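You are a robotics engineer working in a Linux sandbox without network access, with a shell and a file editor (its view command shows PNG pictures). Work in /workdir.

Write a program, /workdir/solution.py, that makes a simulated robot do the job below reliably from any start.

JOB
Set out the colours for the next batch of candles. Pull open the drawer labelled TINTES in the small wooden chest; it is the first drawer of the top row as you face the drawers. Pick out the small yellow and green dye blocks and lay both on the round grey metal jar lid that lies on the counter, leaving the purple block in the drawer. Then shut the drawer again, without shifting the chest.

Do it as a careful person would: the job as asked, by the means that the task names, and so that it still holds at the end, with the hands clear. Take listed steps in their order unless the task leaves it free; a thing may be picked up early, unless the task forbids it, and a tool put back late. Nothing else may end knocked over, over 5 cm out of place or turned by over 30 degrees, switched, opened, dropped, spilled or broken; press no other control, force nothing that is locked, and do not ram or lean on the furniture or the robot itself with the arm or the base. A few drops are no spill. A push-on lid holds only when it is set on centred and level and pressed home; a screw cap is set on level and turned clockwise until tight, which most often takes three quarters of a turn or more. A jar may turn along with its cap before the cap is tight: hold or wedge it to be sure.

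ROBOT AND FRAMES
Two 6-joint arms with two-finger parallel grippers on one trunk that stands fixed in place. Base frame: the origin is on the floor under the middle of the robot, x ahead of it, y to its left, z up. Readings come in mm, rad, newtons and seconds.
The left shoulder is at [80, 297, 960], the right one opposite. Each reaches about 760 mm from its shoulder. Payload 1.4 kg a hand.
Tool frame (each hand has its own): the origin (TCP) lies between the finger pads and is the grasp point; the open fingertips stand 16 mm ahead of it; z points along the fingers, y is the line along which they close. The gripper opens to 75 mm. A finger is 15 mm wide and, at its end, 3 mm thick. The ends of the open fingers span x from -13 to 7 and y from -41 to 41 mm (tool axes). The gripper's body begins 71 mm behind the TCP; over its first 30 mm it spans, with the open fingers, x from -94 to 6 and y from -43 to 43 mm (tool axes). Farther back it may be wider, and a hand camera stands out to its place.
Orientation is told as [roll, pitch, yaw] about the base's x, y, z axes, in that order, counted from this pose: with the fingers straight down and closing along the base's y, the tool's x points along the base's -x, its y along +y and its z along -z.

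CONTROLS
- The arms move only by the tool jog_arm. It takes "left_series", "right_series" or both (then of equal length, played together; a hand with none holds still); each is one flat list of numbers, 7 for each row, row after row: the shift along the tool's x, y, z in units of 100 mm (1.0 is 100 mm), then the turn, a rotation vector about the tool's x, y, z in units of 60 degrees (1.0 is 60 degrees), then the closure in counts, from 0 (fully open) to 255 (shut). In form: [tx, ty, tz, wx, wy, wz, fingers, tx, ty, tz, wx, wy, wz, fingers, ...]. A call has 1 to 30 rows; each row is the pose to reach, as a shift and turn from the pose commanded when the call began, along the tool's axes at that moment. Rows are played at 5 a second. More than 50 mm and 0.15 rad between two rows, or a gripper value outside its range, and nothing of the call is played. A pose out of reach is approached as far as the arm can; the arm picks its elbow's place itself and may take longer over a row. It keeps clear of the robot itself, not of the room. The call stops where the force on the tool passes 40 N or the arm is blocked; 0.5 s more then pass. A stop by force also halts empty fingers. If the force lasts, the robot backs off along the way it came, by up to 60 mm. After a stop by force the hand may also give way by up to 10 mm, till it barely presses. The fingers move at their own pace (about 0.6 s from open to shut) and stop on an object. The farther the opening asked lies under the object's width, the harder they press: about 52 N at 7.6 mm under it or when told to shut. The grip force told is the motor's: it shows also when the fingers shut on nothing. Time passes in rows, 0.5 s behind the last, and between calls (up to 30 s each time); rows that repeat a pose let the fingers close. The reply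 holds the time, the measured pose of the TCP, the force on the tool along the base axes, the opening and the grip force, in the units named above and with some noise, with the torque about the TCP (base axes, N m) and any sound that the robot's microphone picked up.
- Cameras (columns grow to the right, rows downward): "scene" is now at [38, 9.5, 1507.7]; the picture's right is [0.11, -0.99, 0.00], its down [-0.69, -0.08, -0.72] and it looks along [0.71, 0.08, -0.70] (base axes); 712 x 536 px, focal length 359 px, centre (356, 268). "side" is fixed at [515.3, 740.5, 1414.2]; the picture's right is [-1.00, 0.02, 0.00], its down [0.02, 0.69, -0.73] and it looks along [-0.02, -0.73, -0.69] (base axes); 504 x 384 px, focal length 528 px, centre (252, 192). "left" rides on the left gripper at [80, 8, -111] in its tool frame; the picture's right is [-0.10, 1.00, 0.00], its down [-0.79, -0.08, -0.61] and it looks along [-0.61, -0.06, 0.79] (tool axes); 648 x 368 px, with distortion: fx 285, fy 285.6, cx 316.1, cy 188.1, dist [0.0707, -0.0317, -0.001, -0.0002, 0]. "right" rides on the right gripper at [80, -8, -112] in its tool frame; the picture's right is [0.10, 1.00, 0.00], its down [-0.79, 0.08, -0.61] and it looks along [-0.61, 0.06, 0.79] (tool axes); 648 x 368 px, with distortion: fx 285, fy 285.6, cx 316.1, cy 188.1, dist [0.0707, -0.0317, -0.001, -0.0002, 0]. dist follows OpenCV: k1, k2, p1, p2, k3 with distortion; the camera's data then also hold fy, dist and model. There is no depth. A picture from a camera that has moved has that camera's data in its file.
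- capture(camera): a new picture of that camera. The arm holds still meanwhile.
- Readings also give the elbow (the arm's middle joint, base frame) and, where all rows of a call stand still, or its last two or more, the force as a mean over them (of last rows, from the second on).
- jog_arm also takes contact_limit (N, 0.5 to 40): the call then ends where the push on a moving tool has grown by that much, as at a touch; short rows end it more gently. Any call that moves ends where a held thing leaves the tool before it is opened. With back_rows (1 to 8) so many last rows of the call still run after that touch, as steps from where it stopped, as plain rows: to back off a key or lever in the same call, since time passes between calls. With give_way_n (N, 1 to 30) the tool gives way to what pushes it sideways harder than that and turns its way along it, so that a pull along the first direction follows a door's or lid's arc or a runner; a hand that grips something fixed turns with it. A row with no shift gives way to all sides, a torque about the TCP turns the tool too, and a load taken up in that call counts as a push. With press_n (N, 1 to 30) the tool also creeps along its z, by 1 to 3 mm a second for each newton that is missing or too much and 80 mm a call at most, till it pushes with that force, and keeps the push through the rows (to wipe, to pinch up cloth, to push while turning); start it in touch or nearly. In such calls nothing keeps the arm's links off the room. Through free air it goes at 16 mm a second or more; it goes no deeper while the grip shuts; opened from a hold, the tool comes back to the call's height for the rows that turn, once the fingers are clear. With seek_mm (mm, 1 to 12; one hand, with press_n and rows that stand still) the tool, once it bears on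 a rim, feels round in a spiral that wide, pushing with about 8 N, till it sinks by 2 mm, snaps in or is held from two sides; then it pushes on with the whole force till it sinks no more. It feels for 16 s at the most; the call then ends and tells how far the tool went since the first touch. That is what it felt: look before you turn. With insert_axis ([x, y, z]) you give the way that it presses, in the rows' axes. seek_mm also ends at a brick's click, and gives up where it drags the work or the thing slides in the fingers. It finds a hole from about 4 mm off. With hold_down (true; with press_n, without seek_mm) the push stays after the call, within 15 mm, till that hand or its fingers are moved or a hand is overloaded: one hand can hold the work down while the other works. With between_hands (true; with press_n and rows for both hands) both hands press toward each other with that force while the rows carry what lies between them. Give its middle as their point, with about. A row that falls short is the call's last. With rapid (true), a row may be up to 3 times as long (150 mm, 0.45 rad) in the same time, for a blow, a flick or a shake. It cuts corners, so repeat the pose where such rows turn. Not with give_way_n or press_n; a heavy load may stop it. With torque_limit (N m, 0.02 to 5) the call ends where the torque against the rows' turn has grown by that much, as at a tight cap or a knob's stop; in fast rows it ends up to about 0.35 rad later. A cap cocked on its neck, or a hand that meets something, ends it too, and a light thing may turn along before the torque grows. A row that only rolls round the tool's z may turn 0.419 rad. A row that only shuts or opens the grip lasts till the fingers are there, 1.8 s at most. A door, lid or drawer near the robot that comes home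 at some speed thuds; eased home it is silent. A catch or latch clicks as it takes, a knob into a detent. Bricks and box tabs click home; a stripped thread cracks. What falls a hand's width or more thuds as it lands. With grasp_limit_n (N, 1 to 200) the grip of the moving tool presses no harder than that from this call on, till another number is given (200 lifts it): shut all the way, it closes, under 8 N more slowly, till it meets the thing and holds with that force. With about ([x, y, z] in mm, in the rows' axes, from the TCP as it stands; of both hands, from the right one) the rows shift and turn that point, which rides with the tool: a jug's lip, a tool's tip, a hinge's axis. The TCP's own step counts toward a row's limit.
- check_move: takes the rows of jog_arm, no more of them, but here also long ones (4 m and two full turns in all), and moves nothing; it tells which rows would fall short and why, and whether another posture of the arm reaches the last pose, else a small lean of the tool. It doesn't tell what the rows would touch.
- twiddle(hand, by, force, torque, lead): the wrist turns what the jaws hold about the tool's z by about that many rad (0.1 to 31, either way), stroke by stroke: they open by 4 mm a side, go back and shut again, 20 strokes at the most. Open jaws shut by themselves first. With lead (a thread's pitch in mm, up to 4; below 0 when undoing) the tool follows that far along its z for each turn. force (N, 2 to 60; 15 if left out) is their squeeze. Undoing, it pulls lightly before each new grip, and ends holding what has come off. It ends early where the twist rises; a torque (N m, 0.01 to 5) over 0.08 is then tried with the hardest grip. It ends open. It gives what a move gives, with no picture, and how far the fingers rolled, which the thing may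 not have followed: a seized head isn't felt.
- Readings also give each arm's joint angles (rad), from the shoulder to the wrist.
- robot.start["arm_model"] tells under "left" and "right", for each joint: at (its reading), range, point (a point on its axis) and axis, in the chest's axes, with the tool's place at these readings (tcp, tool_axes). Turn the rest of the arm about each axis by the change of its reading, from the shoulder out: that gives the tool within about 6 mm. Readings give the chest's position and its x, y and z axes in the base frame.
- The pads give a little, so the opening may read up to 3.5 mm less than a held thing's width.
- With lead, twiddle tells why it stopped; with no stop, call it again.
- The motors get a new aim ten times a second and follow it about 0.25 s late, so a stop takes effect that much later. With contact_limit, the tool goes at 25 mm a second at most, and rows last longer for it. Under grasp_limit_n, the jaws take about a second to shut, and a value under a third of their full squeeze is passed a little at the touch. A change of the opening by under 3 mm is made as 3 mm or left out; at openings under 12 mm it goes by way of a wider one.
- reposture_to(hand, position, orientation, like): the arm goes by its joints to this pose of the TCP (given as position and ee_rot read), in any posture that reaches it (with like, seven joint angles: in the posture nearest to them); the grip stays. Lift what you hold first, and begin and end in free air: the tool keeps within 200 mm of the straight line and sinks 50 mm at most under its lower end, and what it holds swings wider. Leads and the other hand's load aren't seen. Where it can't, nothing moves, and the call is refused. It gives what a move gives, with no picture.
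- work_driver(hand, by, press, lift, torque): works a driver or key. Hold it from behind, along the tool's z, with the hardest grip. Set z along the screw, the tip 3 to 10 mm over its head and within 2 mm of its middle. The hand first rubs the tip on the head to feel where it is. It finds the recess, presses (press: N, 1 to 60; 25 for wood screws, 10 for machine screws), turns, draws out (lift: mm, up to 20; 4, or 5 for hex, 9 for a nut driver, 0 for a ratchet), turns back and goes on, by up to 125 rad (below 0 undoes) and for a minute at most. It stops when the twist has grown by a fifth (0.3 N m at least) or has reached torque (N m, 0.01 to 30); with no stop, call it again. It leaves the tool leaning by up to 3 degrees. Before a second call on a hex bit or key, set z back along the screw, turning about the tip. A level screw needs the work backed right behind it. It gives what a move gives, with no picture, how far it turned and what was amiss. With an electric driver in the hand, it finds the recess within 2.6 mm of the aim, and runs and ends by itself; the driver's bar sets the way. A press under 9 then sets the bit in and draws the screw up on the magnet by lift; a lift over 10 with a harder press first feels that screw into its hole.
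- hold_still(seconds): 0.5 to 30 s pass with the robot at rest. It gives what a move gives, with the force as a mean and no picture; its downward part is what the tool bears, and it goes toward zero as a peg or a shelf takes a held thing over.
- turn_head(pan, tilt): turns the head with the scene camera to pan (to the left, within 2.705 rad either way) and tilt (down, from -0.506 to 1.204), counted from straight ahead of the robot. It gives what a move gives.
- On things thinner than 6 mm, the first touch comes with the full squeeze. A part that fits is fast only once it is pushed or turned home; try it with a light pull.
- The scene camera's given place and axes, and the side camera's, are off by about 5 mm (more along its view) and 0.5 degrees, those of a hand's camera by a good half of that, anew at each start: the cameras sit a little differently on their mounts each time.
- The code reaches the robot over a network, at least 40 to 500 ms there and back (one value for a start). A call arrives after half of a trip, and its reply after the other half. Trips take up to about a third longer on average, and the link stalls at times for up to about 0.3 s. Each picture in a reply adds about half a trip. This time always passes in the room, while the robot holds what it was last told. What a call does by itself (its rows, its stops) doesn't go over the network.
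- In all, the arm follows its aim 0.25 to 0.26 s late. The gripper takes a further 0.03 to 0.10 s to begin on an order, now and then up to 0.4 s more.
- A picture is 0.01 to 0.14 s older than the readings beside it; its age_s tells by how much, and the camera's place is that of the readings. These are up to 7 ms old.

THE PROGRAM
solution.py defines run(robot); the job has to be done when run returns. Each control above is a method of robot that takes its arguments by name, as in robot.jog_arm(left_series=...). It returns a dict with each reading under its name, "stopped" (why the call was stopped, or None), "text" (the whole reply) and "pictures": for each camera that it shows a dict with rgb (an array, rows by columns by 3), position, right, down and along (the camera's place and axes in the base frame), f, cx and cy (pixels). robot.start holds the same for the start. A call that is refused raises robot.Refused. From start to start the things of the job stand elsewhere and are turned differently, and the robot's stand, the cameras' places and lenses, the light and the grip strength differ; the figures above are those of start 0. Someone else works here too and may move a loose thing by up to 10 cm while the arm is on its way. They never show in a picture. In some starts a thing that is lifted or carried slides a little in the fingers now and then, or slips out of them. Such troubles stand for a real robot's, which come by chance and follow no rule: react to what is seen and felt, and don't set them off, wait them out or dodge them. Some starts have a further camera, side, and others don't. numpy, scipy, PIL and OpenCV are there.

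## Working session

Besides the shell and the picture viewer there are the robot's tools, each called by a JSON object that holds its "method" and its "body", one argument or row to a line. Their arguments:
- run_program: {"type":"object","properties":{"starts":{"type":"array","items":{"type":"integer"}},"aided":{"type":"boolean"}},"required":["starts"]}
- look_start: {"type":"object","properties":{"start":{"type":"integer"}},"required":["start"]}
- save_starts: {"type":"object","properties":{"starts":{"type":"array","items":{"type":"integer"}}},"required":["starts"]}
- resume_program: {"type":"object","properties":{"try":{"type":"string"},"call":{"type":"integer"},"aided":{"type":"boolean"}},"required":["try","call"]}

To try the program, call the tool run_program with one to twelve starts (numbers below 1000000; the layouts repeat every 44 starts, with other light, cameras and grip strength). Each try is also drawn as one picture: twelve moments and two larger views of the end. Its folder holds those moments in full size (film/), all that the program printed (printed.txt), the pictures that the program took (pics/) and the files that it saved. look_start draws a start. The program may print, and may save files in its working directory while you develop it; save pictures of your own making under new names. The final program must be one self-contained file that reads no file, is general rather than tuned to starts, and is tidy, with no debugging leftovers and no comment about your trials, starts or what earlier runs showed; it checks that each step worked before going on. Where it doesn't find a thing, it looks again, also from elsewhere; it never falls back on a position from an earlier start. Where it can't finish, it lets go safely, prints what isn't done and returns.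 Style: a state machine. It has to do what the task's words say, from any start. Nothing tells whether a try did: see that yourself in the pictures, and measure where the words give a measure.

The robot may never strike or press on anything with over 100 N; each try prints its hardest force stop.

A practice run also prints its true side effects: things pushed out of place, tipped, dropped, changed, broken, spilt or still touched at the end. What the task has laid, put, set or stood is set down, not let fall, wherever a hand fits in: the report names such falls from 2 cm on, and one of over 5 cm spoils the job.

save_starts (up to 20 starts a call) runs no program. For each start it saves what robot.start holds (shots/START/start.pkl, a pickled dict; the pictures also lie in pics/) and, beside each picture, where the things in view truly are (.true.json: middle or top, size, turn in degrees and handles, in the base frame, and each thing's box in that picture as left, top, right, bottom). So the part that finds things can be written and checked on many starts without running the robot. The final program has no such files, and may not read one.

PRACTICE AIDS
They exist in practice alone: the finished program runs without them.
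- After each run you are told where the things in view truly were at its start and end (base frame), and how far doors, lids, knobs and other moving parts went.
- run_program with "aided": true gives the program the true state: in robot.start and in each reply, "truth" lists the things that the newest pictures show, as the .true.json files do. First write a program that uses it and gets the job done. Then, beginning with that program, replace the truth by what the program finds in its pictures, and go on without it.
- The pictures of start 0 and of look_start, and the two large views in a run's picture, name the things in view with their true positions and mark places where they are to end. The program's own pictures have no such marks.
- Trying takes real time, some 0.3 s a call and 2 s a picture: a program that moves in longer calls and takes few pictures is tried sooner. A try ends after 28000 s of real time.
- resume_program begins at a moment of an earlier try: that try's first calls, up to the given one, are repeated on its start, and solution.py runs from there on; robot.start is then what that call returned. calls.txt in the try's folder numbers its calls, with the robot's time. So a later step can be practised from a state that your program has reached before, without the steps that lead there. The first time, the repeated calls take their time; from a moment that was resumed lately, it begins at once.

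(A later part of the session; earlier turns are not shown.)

```bash
cd /workdir && cat src/i_job.py
```

```text
WANTED = ("green", "yellow")
OPEN, SHUT = 97.0, 1.0  # the drawer's travel ends at 100 mm
HEAD_POSES = [(0.0, 0.95), (0.3, 0.85), (-0.3, 0.85)]
KNOB_FORCE, BLOCK_FORCE = 15, 30
TOUCH = 2.5  # mm past the surface: the soft arm then rests its fingertips on it, and the hold is as deep as can be
PATIENCE, MOST_STEPS = 15, 90


class State(Enum):
    FIND_THINGS = auto()
    OPEN_DRAWER = auto()
    FIND_BLOCK = auto()
    PICK_BLOCK = auto()
    FREE_BLOCK = auto()
    LAY_BLOCK = auto()
    FIND_LID = auto()
    SHUT_DRAWER = auto()
    CHECK_JOB = auto()
    RECOVER = auto()
    GIVE_UP = auto()
    END = auto()


class Job:
    """The state machine: each state is the method of its name, which checks its work and returns the next state."""

    def __init__(self, robot):
        self.link, self.room = Link(robot), Room()
        self.arms = [Arm(self.link, self.room, side) for side in ARM_BASE]
        self.arm, self.colour = self.arms[0], WANTED[0]
        self.laid, self.fallen, self.lost_at = set(), set(), {}
        self.setbacks, self.doubted = Counter(), False

    def run(self):
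        state, steps = State.FIND_THINGS, 0
        while state is not State.END:
            steps += 1
            if sum(self.setbacks.values()) > PATIENCE or steps > MOST_STEPS:
                state = State.GIVE_UP
            try:
                state = getattr(self, state.name.lower())()
            except Setback as setback:
                self.note(setback)
                state = State.RECOVER

    def note(self, setback):
        print(f"Setback: {setback}")
        self.setbacks[self.colour] += setback.weight

    def next_state(self):
        if self.arm.held is not None:
            return State.LAY_BLOCK
        missing = [colour for colour in WANTED if colour not in self.laid]
        if not missing:
            return State.SHUT_DRAWER if self.room.opening > SHUT else State.CHECK_JOB
        self.colour = min(missing, key=lambda colour: self.setbacks[colour] // 4)
        block = self.room.blocks.get(self.colour)
        outside = block is not None and not self.room.in_drawer(block.pose.p)
        return State.FIND_BLOCK if outside or self.room.opening > OPEN - 6 else State.OPEN_DRAWER

    # States

    def find_things(self):
        self.park()
        self.look_from_head()
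        for arm in self.arms:
            if arm.view is None:
                try:
                    arm.look()
                except Setback:
                    continue
        return self.next_state()

    def open_drawer(self):
        self.slide_drawer(OPEN)
        return self.next_state()

    def find_block(self):
        room, colour = self.room, self.colour
        for view, near, within in self.views_of(colour):
            if np.linalg.norm(near - room.lid) < 60:
                room.see_lid(view, room.lid, 20)
            foot, score = room.spot_block(view, colour, near, within)
            found = score > 0.35 and room.see_block(view, colour, foot)
            if score > 0.35 and not found:
                view = self.survey(level_grid(foot + UP * BLOCK_HEIGHT, 12, 6))
                found = room.see_block(view, colour, room.spot_block(view, colour, foot, 30)[0])
            if found:
                break
        else:
            room.blocks.pop(colour, None)
            raise Setback(f"the {colour} block is nowhere to be seen", weight=3)
        block = room.blocks[colour]
        if room.on_lid(block.pose.p) and colour not in self.fallen:
            self.laid.add(colour)
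            return self.next_state()
        for other in ("green", "yellow", "purple"):
            if other != colour:
                foot, score = room.spot_block(view, other, block.pose.p, 70)
                if score > 0.5 and not room.see_block(view, other, foot) and other not in room.blocks:
                    room.blocks[other] = Solid(Pose(foot + UP * BLOCK_HEIGHT / 2, np.eye(3)), FLAT)
        return State.PICK_BLOCK

    def pick_block(self):
        room, colour = self.room, self.colour
        plan = plan_pick(self.arms, room, colour)
        self.fallen.discard(colour)
        if plan is None:
            return State.FREE_BLOCK
        arm, goal = plan.arm, self.approach_block(plan)
        if goal is None:
            return State.FIND_BLOCK
        arm.follow(goal.shifted(-TOUCH * UP), GENTLE)
        arm.settle(goal.shifted(-TOUCH * UP), 4.0)
        arm.grip(0, BLOCK_FORCE)
        room.opening_spread = 2.0
        if not 5 < arm.gap() < BLOCK_WIDTH + 1.5:
            arm.grip(plan.gap)
            self.back_out()
            self.note(Setback(f"the fingers missed the {colour} block"))
            return State.FIND_BLOCK
        arm.held = held_as(room.blocks.pop(colour), arm.pose())
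        self.back_out()
        self.check_hold()
        return State.LAY_BLOCK

    def free_block(self):
        room, colour = self.room, self.colour
        block = room.blocks[colour]
        if room.on_lid(block.pose.p):
            return State.FIND_BLOCK
        plan, stroke = plan_drag(self.arms, room, colour)
        goal = self.approach_block(plan)
        if goal is not None:
            pressed = goal.shifted(-2 * TOUCH * UP)
            plan.arm.follow(pressed, GENTLE)
            plan.arm.follow(pressed.shifted(np.linspace(0, stroke, 5)[1:]), GENTLE)
            block.pose, room.opening_spread = block.pose.shifted(stroke / 2), 3.0
            self.back_out()
        return State.FIND_BLOCK

    def lay_block(self):
        room, arm = self.room, self.arm
        plan, planned = plan_laying(arm, room, lid_spots(room)), room.lid
        by_other = min(lid_placings(other, room)[1].min(initial=np.inf) for other in self.arms)
        if plan is None or plan.cost > by_other + HAND_OVER + 2.5:
            self.lay_on_counter()
        elif not self.set_down(plan, lambda view: room.lid - planned if room.see_lid(view, planned, 26) else None):
            return State.FIND_LID
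        return self.next_state()

    def find_lid(self):
        room = self.room
        around = room.lid + 110 * circle(8)
        if room.see_lid(self.arm.look(), room.lid, 130) or room.see_lid(self.survey(around), room.lid, 130):
            return self.next_state()
        return State.FIND_THINGS

    def shut_drawer(self):
        self.slide_drawer(0.0)
        return self.next_state()

    def check_job(self):
        room = self.room
        self.park()
        view = self.look_from_head()
        unseen = {colour for colour in WANTED if room.spot_block(view, colour, room.lid, LID_RADIUS - 5)[1] < 0.3}
        if unseen and not self.doubted:
            self.laid, self.doubted = self.laid - unseen, True
            return self.next_state()
        if room.opening > SHUT + 2:
            return State.SHUT_DRAWER
        print("Done: the yellow and the green block lie on the lid, and the drawer is shut.")
        return State.END

    def recover(self):
        arm, room = self.arm, self.room
        if arm.held is not None and arm.gap() < 5:
            arm.held, self.lost_at[self.colour] = None, arm.pose().p
            self.fallen.add(self.colour)
        if arm.held is None and arm.fingers == 255:
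            arm.grip(max(arm.gap(), BLOCK_WIDTH) + LET_GO)
        if room.chest is not None:
            self.back_out()
        return State.FIND_THINGS

    def give_up(self):
        steps = [self.recover, lambda: self.arm.held is not None and self.lay_on_counter(),
                 lambda: self.arm.held is None and self.room.opening > SHUT + 2 and self.slide_drawer(0.0),
                 self.recover, self.park]
        for step in steps:
            try:
                step()
            except Setback as setback:
                self.note(setback)
        left = [f"the {colour} block is not on the lid" for colour in WANTED if colour not in self.laid]
        left += ["the drawer is not shut"] * int(self.room.opening > SHUT + 2)
        print("Not done:", "; ".join(left) or "the last check")
        return State.END

    # Looking

    def look_from_head(self):
        """Finds the chest and the lid with the scene camera, turning the head until both are seen."""
        missing = "chest"
        for pan, tilt in HEAD_POSES:
            self.link.call("turn_head", pan=pan, tilt=tilt)
            view = self.link.picture("scene")
            if self.room.see_chest(view):
                missing = "lid"
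                if self.room.see_lid(view):
                    return view
        raise Setback(f"the scene camera does not find the {missing}")

    def survey(self, points):
        arm, tool = plan_view([self.arm] if self.arm.held else self.arms, self.room, points.reshape(-1, 3))
        self.travel(arm, tool)
        return arm.look()

    def views_of(self, colour):
        """Views in which the block may show, the likeliest first, each with where to search it."""
        room = self.room
        if colour in room.blocks:
            block = room.blocks[colour]
            if room.on_lid(block.pose.p) and np.linalg.norm(self.arm.pose().p - room.lid) < 110:
                yield self.arm.look(), block.pose.p, 25
            yield self.survey(level_grid(block.foot() + UP * BLOCK_HEIGHT, 20, 8)), block.pose.p, 70
        if colour not in self.lost_at or room.in_drawer(np.r_[self.lost_at[colour][:2], room.drawer().p[2] + 1]):
            yield from self.views_of_drawer()
        self.park()
        view, near, tried = self.look_from_head(), self.lost_at.get(colour, room.lid), []
        for within in (150, 420, 420):
            foot, score = room.spot_block(view, colour, near, within, tried)
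            if score > 0.2:
                tried.append(foot)
                yield self.survey(level_grid(foot + UP * BLOCK_HEIGHT, 20, 8)), foot, 70
        yield from self.views_of_drawer()
        for place in (near, room.lid, room.chest.outward([-50, DRAWER_Y, 0]), room.chest.outward([75, 215, 0])):
            yield self.survey(level_grid(np.r_[place[:2], COUNTER_Z + BLOCK_HEIGHT], 60, 20)), place, 160

    def views_of_drawer(self):
        room = self.room
        unseen = room.drawer().outward(level_grid([60, 0, BLOCK_HEIGHT], [44, 32], 8).reshape(-1, 3))
        for _ in range(3):
            if len(unseen) > 3 and room.opening > 50:
                view = self.survey(unseen)
                yield view, room.drawer().outward([60, 0, 0]), 75
                unseen = unseen[~room.shown_in(view)(unseen)]

    # Moving

    def travel(self, arm, goal):
        """Takes one arm through free air, after the other has made room."""
        other = self.arms[arm is self.arms[0]]
        if goal is not PARK[arm.side]:
            self.park([other])
        self.arm = arm if other.held is None else other
        in_the_way = Solid(other.pose().shifted([20, 0, 110]), [230, 130, 260])
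        arm.glide(route(arm, goal, self.room.solids() + [in_the_way]), SWIFT)

    def park(self, arms=None):
        for arm in arms or sorted(self.arms, key=lambda arm: arm is not self.arm):
            if np.linalg.norm(arm.pose().p - PARK[arm.side].p) > 30:
                self.travel(arm, PARK[arm.side])

    def approach(self, plan, track, last_stops):
        """Goes in along the plan's way by stops (step, tolerance), looking and correcting at each. `track` tells from
        a view how far the goal has moved, or None. Returns the goal, or None with the hand back in free air."""
        arm, way, shift = plan.arm, plan.way, np.zeros(3)
        if arm.held is None:
            arm.grip(plan.gap)
        self.travel(arm, way[-1])
        here = len(way.p) - 1
        for stop, tolerance in [(here, 8.0)] + [(8, 5.0)] * (here > 12) + last_stops:
            if stop < here:
                arm.follow(way[stop:here][::-1].shifted(shift), STEADY if stop > 2 else GENTLE)
            here = stop
            for _ in range(3):
                arm.settle(way[stop].shifted(shift), tolerance / 2)
                shift = track(arm.look())
                if shift is None or np.linalg.norm(shift) > 14 or not arm.reaches(way.shifted(shift), -0.05).all():
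                    return self.back_out()
                if arm.miss(way[stop].shifted(shift)) < tolerance:
                    break
            if arm.miss(way[stop].shifted(shift)) > tolerance + 3:
                raise Setback(f"the {arm.side} hand does not get where it should")
        return way[0].shifted(shift)

    def approach_block(self, plan):
        room, colour = self.room, self.colour
        planned = room.blocks[colour].pose.p

        def track(view):
            block = room.blocks[colour]
            if not room.see_block(view, colour, block.foot()) and room.shown_in(view)(block.corners()[1::2]).all():
                if room.spot_block(view, colour, block.pose.p, 12)[1] < 0.25:
                    return None
            return room.blocks[colour].pose.p - planned

        return self.approach(plan, track, [(3, 2.0), (1, 2.0)])

    def back_out(self):
        """Brings the hand out into free air, unless it is there already."""
        arm, room = self.arm, self.room
        solids = room.solids() + list(room.blocks.values())
        if arm.clearance(arm.pose(), arm.gap(), solids, arm.held) < CLEAR - 4:
            way = way_out(arm, arm.pose(), arm.gap(), solids, arm.held)
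            if way is None:
                arm.glide(arm.joints() + np.radians([0, -8, 0, 0, 0, 0]), STEADY)
            else:
                arm.follow(way[1:], STEADY)

    def slide_drawer(self, opening):
        """Takes the knob, slides the drawer to this opening by stages that are checked in pictures, and lets go."""
        room, inward = self.room, self.room.chest.R[:, 0]
        plan, planned = plan_knob(self.arms, room, opening), room.opening
        if plan is None:
            raise Setback("no hand can reach the knob")
        arm = plan.arm
        if self.approach(plan, lambda view: inward * (planned - room.opening), [(3, 2.0), (0, 2.0)]) is None:
            return
        arm.grip(0, KNOB_FORCE)
        if not 11 < arm.gap() < 21:
            raise Setback("the fingers missed the knob")
        rail, drag = arm.pose(), 0.0
        goal, tolerance = (opening, 2.0) if opening else (-0.4, SHUT)
        for _ in range(6):
            left = goal - room.opening
            if abs(left) < tolerance or opening and left < 0:
                break
            far, before = abs(left) > 14, arm.pose().p
            stroke = np.sign(left) * ((min(abs(left) - 8, 48) if far else abs(left)) + drag)
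            rail = rail.shifted(inward * ((before - rail.p) @ inward))
            arm.follow(rail.shifted(-np.linspace(0, stroke, 6)[1:, None] * inward), STEADY if far else GENTLE / 2)
            gone = (before - arm.pose().p) @ inward
            drag = np.clip(abs(stroke) - abs(gone), 0, 7)
            room.slide_drawer(room.opening + gone, 2.0)
            arm.look()
            if arm.gap() < 11:
                raise Setback("the drawer did not follow the hand")
        arm.grip(KNOB_GAP)
        self.back_out()
        arm.look()

    def check_hold(self):
        if self.arm.gap() < 5:
            raise Setback(f"the {self.colour} block has slipped out of the fingers")

    def lay_on_counter(self):
        """Lays the held block where either arm can take it."""
        for spot in hand_over_spots(self.arms, self.room):
            plan = plan_laying(self.arm, self.room, spot[None])
            if plan is not None and self.set_down(plan, lambda view: np.zeros(3)):
                return
        raise Setback(f"there is no place for the {self.colour} block")

    def set_down(self, plan, track):
        """Brings the held block down as planned and lets go of it; tells whether it got there."""
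        arm, room = self.arm, self.room
        goal = self.approach(plan, track, [(3, 4.0)])
        if goal is None:
            return False
        arm.follow(goal, GENTLE)
        arm.settle(goal, 5.0)
        self.check_hold()
        pose = arm.pose() @ arm.held.pose
        arm.grip(plan.gap)
        arm.held, self.lost_at[self.colour], level = None, pose.p, COUNTER_Z
        if room.on_lid(pose.p):
            self.laid, level = set(), room.lid[2]
        room.blocks[self.colour] = Solid(Pose(np.r_[pose.p[:2], level + BLOCK_HEIGHT / 2],
                                              turn(UP * np.arctan2(pose.R[1, 0], pose.R[0, 0]))), FLAT)
        self.back_out()
        return True


def run(robot):
    Job(robot).run()
```

```bash
cd /workdir && cat src/a_base.py src/b_chest.py src/c_hand.py
```

```text
from collections import Counter, namedtuple
from copy import copy
from enum import Enum, auto

import cv2
import numpy as np
from scipy.spatial.transform import Rotation

UP = np.array([0.0, 0.0, 1.0])
FINGERS_DOWN = np.diag([-1.0, 1.0, -1.0])


def turn(rotvec):
    rotvec = np.array(rotvec, float)
    return Rotation.from_rotvec(rotvec.reshape(-1, 3)).as_matrix().reshape(rotvec.shape + (3,))


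def turn_between(a, b):
    """Rotation vector that takes the axes a to the axes b."""
    return Rotation.from_matrix(b @ a.swapaxes(-1, -2)).as_rotvec()


def hand_axes(yaw, pitch, roll=0.0):
    """Tool axes for a heading, a lean about the closing line (below 0: forward) and a slope of that line."""
    angles = np.stack(np.broadcast_arrays(yaw, roll, pitch), -1)
    axes = Rotation.from_euler("ZXY", angles.reshape(-1, 3), degrees=True).as_matrix()
    return axes.reshape(angles.shape + (3,)) @ FINGERS_DOWN


def unit(v):
    return v / np.maximum(np.linalg.norm(v, axis=-1, keepdims=True), 1e-9)


def along(rows, marks, places):
    """The rows, which stand at these marks, interpolated at other places."""
    return np.stack([np.interp(places, marks, column) for column in rows.T], -1)


def combinations(*ranges):
    return np.stack(np.meshgrid(*ranges, indexing="ij"), -1).reshape(-1, len(ranges)).T.astype(float)


class Pose:
    """A frame, or an array of frames: the origin p and the axes, the columns of R."""

    def __init__(self, p, R):
        p, R = np.asarray(p, float), np.asarray(R, float)
        shape = np.broadcast_shapes(p.shape[:-1], R.shape[:-2])
        self.p, self.R = np.broadcast_to(p, shape + (3,)), np.broadcast_to(R, shape + (3, 3))

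    def __getitem__(self, index):
        return Pose(self.p[index], self.R[index])

    def __matmul__(self, other):
        return Pose(self.p + (self.R @ other.p[..., None])[..., 0], self.R @ other.R)

    def inverse(self):
        return Pose(-self.R.T @ self.p, self.R.T)

    def outward(self, points):
        origin = self.p if self.p.ndim == 1 else self.p[..., None, :]
        return np.asarray(points, float) @ self.R.swapaxes(-1, -2) + origin

    def inward(self, points):
        return (np.asarray(points, float) - self.p) @ self.R

    def shifted(self, by):
        return Pose(self.p + by, self.R)

    def nudged(self, d):
        return Pose(self.p + d[..., :3], turn(d[..., 3:6]) @ self.R)

    def way_to(self, other):
        return np.concatenate([other.p - self.p, turn_between(self.R, other.R)], -1)


class View:
    """A picture with its lens; pose is the camera's (x right, y down, z along)."""

    def __init__(self, picture):
        self.rgb = np.asarray(picture["rgb"], np.float32)
        u, _, v = np.linalg.svd(np.array([picture["right"], picture["down"], picture["along"]], float).T)
        self.pose = Pose(picture["position"], u @ v)
        self.f = np.array([picture["f"], picture.get("fy", picture["f"])], float)
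        self.centre = np.array([picture["cx"], picture["cy"]], float) - 0.5
        self.dist = np.array(picture.get("dist", np.zeros(5)), float)
        self.free = np.ones(self.rgb.shape[:2], np.float32)

    def distort(self, xy):
        k1, k2, p1, p2, k3 = self.dist[:5]
        x, y = xy[..., 0], xy[..., 1]
        r2 = np.minimum(x * x + y * y, 2.5)
        gain = 1 + r2 * (k1 + r2 * (k2 + r2 * k3))
        return np.stack([x * gain + 2 * p1 * x * y + p2 * (r2 + 2 * x * x),
                         y * gain + p1 * (r2 + 2 * y * y) + 2 * p2 * x * y], -1)

    def project(self, points, pose=None):
        q = (pose or self.pose).inward(points)
        uv = self.distort(q[..., :2] / np.maximum(q[..., 2:], 1.0)) * self.f + self.centre
        return np.where(q[..., 2:] > 15, uv, -1e4)

    def rays(self, uv, pose=None):
        seen = (np.asarray(uv, float) - self.centre) / self.f
        xy = seen
        for _ in range(6):
            xy = xy + seen - self.distort(xy)
        return unit(np.concatenate([xy, np.ones_like(xy[..., :1])], -1)) @ (pose or self.pose).R.T

    def on_level(self, uv, z):
        """Where the rays through these pixels meet the height z."""
        d = self.rays(uv)
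        return self.pose.p + d * ((z - self.pose.p[2]) / np.minimum(d[..., 2:], -1e-3))

    def sees(self, uv):
        return sample(self.free, uv) > 0.99


def sample(image, uv):
    """Bilinear values of an image at any array of pixel places; 0 outside it."""
    flat = np.asarray(uv, np.float32).reshape(-1, 2)
    padded = np.zeros((max(1, -(-len(flat) // 1024)) * 1024, 2), np.float32)
    padded[:len(flat)] = flat
    values = cv2.remap(image, padded.reshape(-1, 1024, 2), None, cv2.INTER_LINEAR)
    return values.reshape((-1,) + image.shape[2:])[:len(flat)].reshape(np.shape(uv)[:-1] + image.shape[2:])


def blur(image, sigma):
    return cv2.GaussianBlur(image, (0, 0), sigma)


# The chest's own frame: origin on the counter under the middle of its front, x into it, y to the left.
COUNTER_Z = 720.0
CHEST_BOX = ([0, -165, 0], [150, 165, 162])
COLUMN, ROW = 107.33, 77.0
DRAWER_Y, DRAWER_FLOOR, DRAWER_RIM, DRAWER_HALF, DRAWER_TRAVEL = COLUMN, 90.0, 144.7, 42.9, 100.0
KNOB = np.array([-18.0, DRAWER_Y, 108.0])
NOTHING, WOOD, LABEL, BRASS = 0, 1, 2, 3
Parts = namedtuple("Parts", "low high material rides rounding")


def chest_parts(opening):
    """Boxes: their corners, their material, whether they ride with the dye drawer, the radius of their edges."""
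    parts = [(*CHEST_BOX, WOOD, False, 0.6)]
    for column in (-1, 0, 1):
        for row in (0, 1):
            y, z, rides = column * COLUMN, row * ROW, (column, row) == (1, 1)
            parts += [([-3.9, y - 48.5, z + 8.9], [1.9, y + 48.5, z + 75.6], WOOD, rides, 0.3),
                      ([-4.4, y - 30, z + 53.5], [-4.3, y + 30, z + 67.5], LABEL, rides, 0),
                      ([-22, y - 9, z + 22], [-13, y + 9, z + 40], BRASS, rides, 0),
                      ([-13, y - 4.5, z + 26.5], [-4, y + 4.5, z + 35.5], BRASS, rides, 0)]
    y, half, rim = DRAWER_Y, DRAWER_HALF, DRAWER_RIM
    parts += [([1, y + half, 86], [130, y + half + 4, rim], WOOD, True, 2),
              ([1, y - half - 4, 86], [130, y - half, rim], WOOD, True, 2),
              ([1, y - half, 86], [4.5, y + half, rim], WOOD, True, 2),
              ([1, y - half, 86], [130, y + half, DRAWER_FLOOR], WOOD, True, 0)]
    low, high, material, rides, rounding = (np.array(column) for column in zip(*parts))
    out = rides[:, None] * [opening, 0, 0]
    return Parts(low - out, high - out, material, rides, rounding)


def chest_boxes(opening, knob=True):
    """Low and high corners of the solid parts, with the dye drawer's hollow cut out of the body."""
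    left, right = DRAWER_Y + 49, DRAWER_Y - 49
    body = [((0, -165, 0), (150, 165, 86)), ((0, -165, 154), (150, 165, 162)), ((134, -165, 0), (150, 165, 162)),
            ((0, -165, 0), (150, right, 162)), ((0, left, 0), (150, 165, 162))]
    rest = [(low, high) for low, high, material, rides, _ in zip(*chest_parts(opening))
            if material == WOOD or material == BRASS and (knob or not rides)]
    return np.array(body + rest[1:]).swapaxes(0, 1)


def cast(origin, rays, low, high):
    """For each ray: the distance to the first box, that box (-1 if none) and the axis of the face met."""
    inverse = 1 / np.where(np.abs(rays) < 1e-9, 1e-9, rays)[:, None, :]
    a, b = (low - origin) * inverse, (high - origin) * inverse
    entry = np.minimum(a, b)
    near, far = entry.max(-1), np.maximum(a, b).min(-1)
    near = np.where((near < far) & (near > 0), near, 1e9)
    box, every = near.argmin(1), np.arange(len(rays))
    distance = near[every, box]
    return distance, np.where(distance < 1e9, box, -1), entry[every, box].argmax(-1)


def box_edges(low, high, spacing):
    """Points along the edges of boxes, with their directions and the boxes that they belong to."""
    points, tangents, owners = [], [], []
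    for box, (lo, hi) in enumerate(zip(low, high)):
        for axis in range(3):
            count = int((hi[axis] - lo[axis]) / spacing[box])
            if count < 2:
                continue
            j, k = (axis + 1) % 3, (axis + 2) % 3
            for a in (lo[j], hi[j])[:1 + int(hi[j] - lo[j] > 1)]:
                for b in (lo[k], hi[k])[:1 + int(hi[k] - lo[k] > 1)]:
                    edge = np.zeros((count, 3))
                    edge[:, axis] = lo[axis] + (np.arange(count) + 0.5) / count * (hi[axis] - lo[axis])
                    edge[:, j], edge[:, k] = a, b
                    points.append(edge)
                    tangents.append(np.tile(np.eye(3)[axis], (count, 1)))
                    owners.append(np.full(count, box))
    return np.concatenate(points), np.concatenate(tangents), np.concatenate(owners)


def woodness(rgb):
    """High on the chest's orange wood, low on the counter, the labels and the robot."""
    return np.clip((rgb[..., 0] - rgb[..., 2]) / (rgb[..., 0] + rgb[..., 2] + 10), 0.05, 0.45)


class Outline:
    """The chest's edges that a camera at `pose` (chest frame) sees, and how they move in the picture
    with seven numbers: the camera's shift and turn, and the drawer's opening."""

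    def __init__(self, view, pose, opening, side=2.0):
        low, high, material, rides, rounding = chest_parts(opening)
        away = np.linalg.norm(pose.p - pose.p.clip(low, high), axis=1)
        spacing = np.select([material == LABEL, material == BRASS], [3.0, np.inf], np.clip(away / 25, 3.0, 6.0))
        points, tangents, owner = box_edges(low, high, spacing)
        reach = np.linalg.norm(points - pose.p, axis=1)
        uv = view.project(points, pose)
        onward = view.project(points + tangents, pose) - uv
        normal = unit(onward[:, ::-1] * [1, -1])
        i = np.flatnonzero((np.abs(uv / view.centre - 1) < 1.3).all(1)
                           & (np.linalg.norm(onward, axis=1) * reach > 0.25 * view.f[0]))
        i = i[cast(pose.p, unit(points[i] - pose.p), low, high)[0] > reach[i] - 0.6]
        points, tangents, owner, uv, normal = points[i], tangents[i], owner[i], uv[i], normal[i]
        corner = 1.0 * np.isclose(points, high[owner]) - np.isclose(points, low[owner])
        graze = unit(np.cross(tangents, points - pose.p))
        graze *= np.sign((graze * corner).sum(1, keepdims=True))
        skyline = (graze * corner >= 0).all(1)
        points = points + rounding[owner, None] * (np.where(skyline[:, None], graze, unit(corner)) - corner)
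        (d0, b0, f0), (d1, b1, f1) = (cast(pose.p, view.rays(uv + s * side * normal, pose), low, high)
                                      for s in (-1, 1))
        m0, m1 = (np.where(b < 0, NOTHING, material[b]) for b in (b0, b1))
        sign = (m1 == WOOD).astype(float) - (m0 == WOOD)
        label = material[owner] == LABEL
        crease = (m0 == WOOD) & (m1 == WOOD) & ((f0 != f1) | (np.abs(d0 - d1) > 25))
        keep = ((sign != 0) | crease) & (m0 != BRASS) & (m1 != BRASS) & (label == ((m0 == LABEL) | (m1 == LABEL)))
        keep &= skyline | (rounding[owner] < 1)
        self.points, self.uv, self.normal = points[keep], view.project(points[keep], pose), normal[keep]
        self.sign, self.label, self.rides = sign[keep], label[keep], rides[owner[keep]]
        steps = np.diag([0.1, 0.1, 0.1, 1e-3, 1e-3, 1e-3, 0.1])
        self.motion = np.stack([(view.project(self.points - self.rides[:, None] * [d[6], 0, 0], pose.nudged(d))
                                 - self.uv) / d.sum() for d in steps], -1)


def edge_flux(view, uv, normal, sign, sigma):
    """How much of an edge runs through these pixels: of the wood's colour, or where `sign` is 0, of the light."""
    rgb = blur(view.rgb, 0.6)
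    layers = blur(np.dstack([woodness(rgb), np.log(rgb.mean(-1) + 15)]), sigma)
    slopes = sample(np.float32(np.dstack(np.gradient(layers, axis=(1, 0))) * view.free[..., None] * 2.5 * sigma), uv)
    wood, light = np.moveaxis(slopes[..., :2] * normal[:, :1] + slopes[..., 2:] * normal[:, 1:], -1, 0)
    return np.where(sign != 0, sign * wood, 0.2 * np.minimum(np.abs(light), 0.6))


def search_outline(view, pose, opening, spread):
    """Coarse match of the outline to the picture: a random search that narrows round its best draws."""
    random = np.random.default_rng(0)
    line = Outline(view, pose, opening)
    use = random.permutation(np.flatnonzero(view.sees(line.uv) | (line.sign != 0)))[:300]
    if len(use) < 20:
        return np.zeros(7)
    weight = np.linalg.inv(spread)
    mean, cover = np.zeros(7), spread
    for sigma in (6, 5, 4, 3, 2.5, 2, 1.5):
        draws = random.multivariate_normal(mean, cover, 1500)
        uv = line.uv[use] + (line.motion[use] @ draws.T).transpose(2, 0, 1)
        score = edge_flux(view, uv, line.normal[use], line.sign[use], sigma).sum(1)
        score -= 0.15 * ((draws @ weight) * draws).sum(1)
        best = draws[np.argsort(-score)[:50]]
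        mean, cover = best.mean(0), 1.5 * np.cov(best.T) + 1e-4 * spread
    return mean


def search_opening(view, pose):
    """The opening of the drawer that fits the picture best, for a camera whose pose is known."""
    def fit(opening):
        line = Outline(view, pose, opening)
        return (edge_flux(view, line.uv, line.normal, line.sign, 1.5) - 0.04 * view.sees(line.uv)).sum()

    return max(np.arange(0, DRAWER_TRAVEL + 1, 2.5), key=fit)


def edge_offsets(view, uv, normal, reach, rise=None):
    """Offset along the normal and strength of the clearest edge near each pixel.
    Where `rise` is not 0, only an edge whose blue rises with that sign counts."""
    steps = np.arange(-reach - 1, reach + 1.01, 0.5)
    along = normal[:, ::-1] * [1, -1]
    places = uv[:, None] + steps[:, None] * normal[:, None]
    profile = np.mean([sample(view.rgb, places + s * along[:, None]) for s in (-1.5, -0.5, 0.5, 1.5)], 0)
    slope = (profile[:, 3:] - profile[:, :-3]) / (profile.mean(1, keepdims=True) + 12)
    strength = np.linalg.norm(slope, axis=-1)
    if rise is not None:
        strength = np.where(rise[:, None] != 0, np.maximum(1.5 * rise[:, None] * slope[..., 2], 0), strength)
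    middle = (steps[3:] + steps[:-3]) / 2
    inner = strength[:, 1:-1]
    peaks = inner * (inner >= strength[:, :-2]) * (inner >= strength[:, 2:])
    i = (peaks * np.exp(-0.5 * (middle[1:-1] / reach) ** 2)).argmax(1) + 1
    every = np.arange(len(uv))
    a, b, c = (strength[every, i + k] for k in (-1, 0, 1))
    offset = middle[i] + 0.5 * np.clip(0.5 * (c - a) / np.maximum(2 * b - a - c, 1e-6), -1, 1)
    return offset, peaks[every, i - 1] * view.sees(places).all(1)


class Match:
    """The chest's outline fitted to a picture: the camera's pose in the chest's frame, the opening,
    what the picture tells about these seven numbers, and the share of the edges that was found."""

    def __init__(self, view, pose, opening, spread, search=True):
        weight = np.linalg.inv(spread)
        total = search_outline(view, pose, opening, spread) if search else np.zeros(7)
        for reach, width in ((4, 2.5), (3, 1.5), (2.5, 1.0), (2, 0.8), (2, 0.7)):
            line = Outline(view, pose.nudged(total), opening + total[6])
            offset, strength = edge_offsets(view, line.uv, line.normal, reach, -line.sign * line.label)
            rows = (line.motion * line.normal[..., None]).sum(1)
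            trust = np.clip((strength - 0.08) / 0.25, 0, 1) * np.where(line.sign != 0, 1.0, 0.5)
            step = np.zeros(7)
            for _ in range(6):
                w = trust / (1 + ((offset - rows @ step) / width) ** 2) ** 2
                told = (rows.T * w) @ rows
                pull = (rows.T * w) @ offset
                step = np.linalg.solve(told + weight, pull - weight @ total)
            total = total + step
        self.pose, self.opening = pose.nudged(total), opening + total[6]
        self.told, self.pull = told, pull - told @ step
        self.line = line
        self.found = (np.abs(offset - rows @ step) < 1.0) & (strength > 0.12)
        expected = (line.sign != 0) & view.sees(line.uv)
        self.count = int((self.found & expected).sum())
        self.share = self.count / max(expected.sum(), 1)
        self.change = total


# The fingers in the tool's frame: at each z, the x of the back edge and the thickness.
TIP_Z, FINGER_FRONT = 16.0, 6.5
FINGER_PROFILE = np.array([(16, -4.6, 2.7), (8, -10.2, 3.8), (2, -15.6, 4.9), (-4, -21, 6.0), (-12, -28.3, 7.4),
                           (-19, -34.7, 10.3), (-25, -40.2, 12.8), (-30, -45, 14.9), (-35, -50, 17), (-40, -58, 19),
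                           (-46, -71.5, 21.5), (-52, -89, 23.5), (-58, -92, 24), (-66, -94, 24)])
# A finger's outline as its own camera sees it: the line's ends (y from the pad), the way inward, its samples.
FINGER_OUTLINE = [((6.5, 2.9, 13.2), (6.5, 7.2, -11), (0, -1, 0), 12),
                  ((6.5, 7.8, -13), (6.5, 21.2, -45.1), (0, -1, 0), 10),
                  ((-5.5, 0, 13.2), (-19, 0.1, -1.8), (0, 1, 0), 8),
                  ((-20.8, 0.2, -3.8), (-35, 1.2, -19.3), (0, 1, 0), 5),
                  ((-3, 0, 14.2), (4.8, 0, 14.2), (0, 1, 0), 4),
                  ((6.5, 0.9, 14.2), (6.5, 1.8, 14.2), (-1, 0, 0), 4)]


def mask_own_hand(view, mount, gap):
    """Marks the pixels that the hand hides from its own camera; mount is the camera's pose on the tool."""
    hidden = np.zeros(view.free.shape, np.uint8)
    z, back, thick = FINGER_PROFILE.T
    for side in (-1, 1):
        rings = np.stack([np.stack(np.broadcast_arrays(x, side * (gap / 2 + y), z), -1)
                          for x in (FINGER_FRONT, back) for y in (0.0, thick)], 1)
        for pair in zip(rings, rings[1:]):
            corners = view.project(np.concatenate(pair), mount).astype(np.int32)
            cv2.fillConvexPoly(hidden, cv2.convexHull(corners), 1)
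    body = [(x, y, z) for x in (FINGER_FRONT + 4, -40) for y in (-48, 48) for z in (-58, -100)]
    body += [(FINGER_FRONT + 4, side * (gap / 2 + 24), z) for side in (-1, 1) for z in (-58, -80)]
    cv2.fillConvexPoly(hidden, cv2.convexHull(view.project(body, mount).astype(np.int32)), 1)
    view.free = 1.0 - cv2.dilate(hidden, np.ones((7, 7), np.uint8)).astype(np.float32)


class Mount:
    """The hand camera's true place on the tool, told by where the fingers show in its first pictures."""

    def __init__(self, nominal):
        self.nominal = self.pose = nominal
        across, along = np.arange(-7, 7.1, 0.4), np.arange(-13, 13.1, 0.8)
        shifts = np.stack(np.meshgrid(across, across, along, indexing="ij"), -1)
        self.shifts = shifts @ nominal.R.T
        self.score = -0.15 * ((shifts / [1.7, 1.7, 3.6]) ** 2).sum(-1)
        self.pictures = 0

    def learn(self, view, gap):
        if self.pictures >= 6 or gap < 20:
            return
        self.pictures += 1
        rgb = blur(view.rgb, 0.7)
        value = rgb.max(-1) + 0.7 * (rgb[..., 0] - rgb[..., 2]).clip(0)
        contrast = cv2.morphologyEx(value, cv2.MORPH_GRADIENT, np.ones((7, 7)))
        slope = np.dstack(np.gradient(value)[::-1]) * (2.5 / (blur(contrast, 2.0) + 25))[..., None]
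        for side in (-1, 1):
            for start, end, inward, count in FINGER_OUTLINE:
                line = (np.linspace(start, end, count) + [0, gap / 2, 0]) * [1, side, 1]
                first, last, inside = view.project([line[0], line[-1], line[0] + np.multiply(inward, [1, side, 1])],
                                                   self.nominal)
                normal = unit((last - first)[::-1] * [1, -1])
                rise = (slope @ normal * np.sign((first - inside) @ normal)).clip(0).astype(np.float32)
                for point in line:
                    self.score += sample(rise, view.project(point - self.shifts, self.nominal))
        weight = np.exp(self.score - self.score.max())
        self.pose = self.nominal.shifted(np.tensordot(weight, self.shifts, 3) / weight.sum())
```

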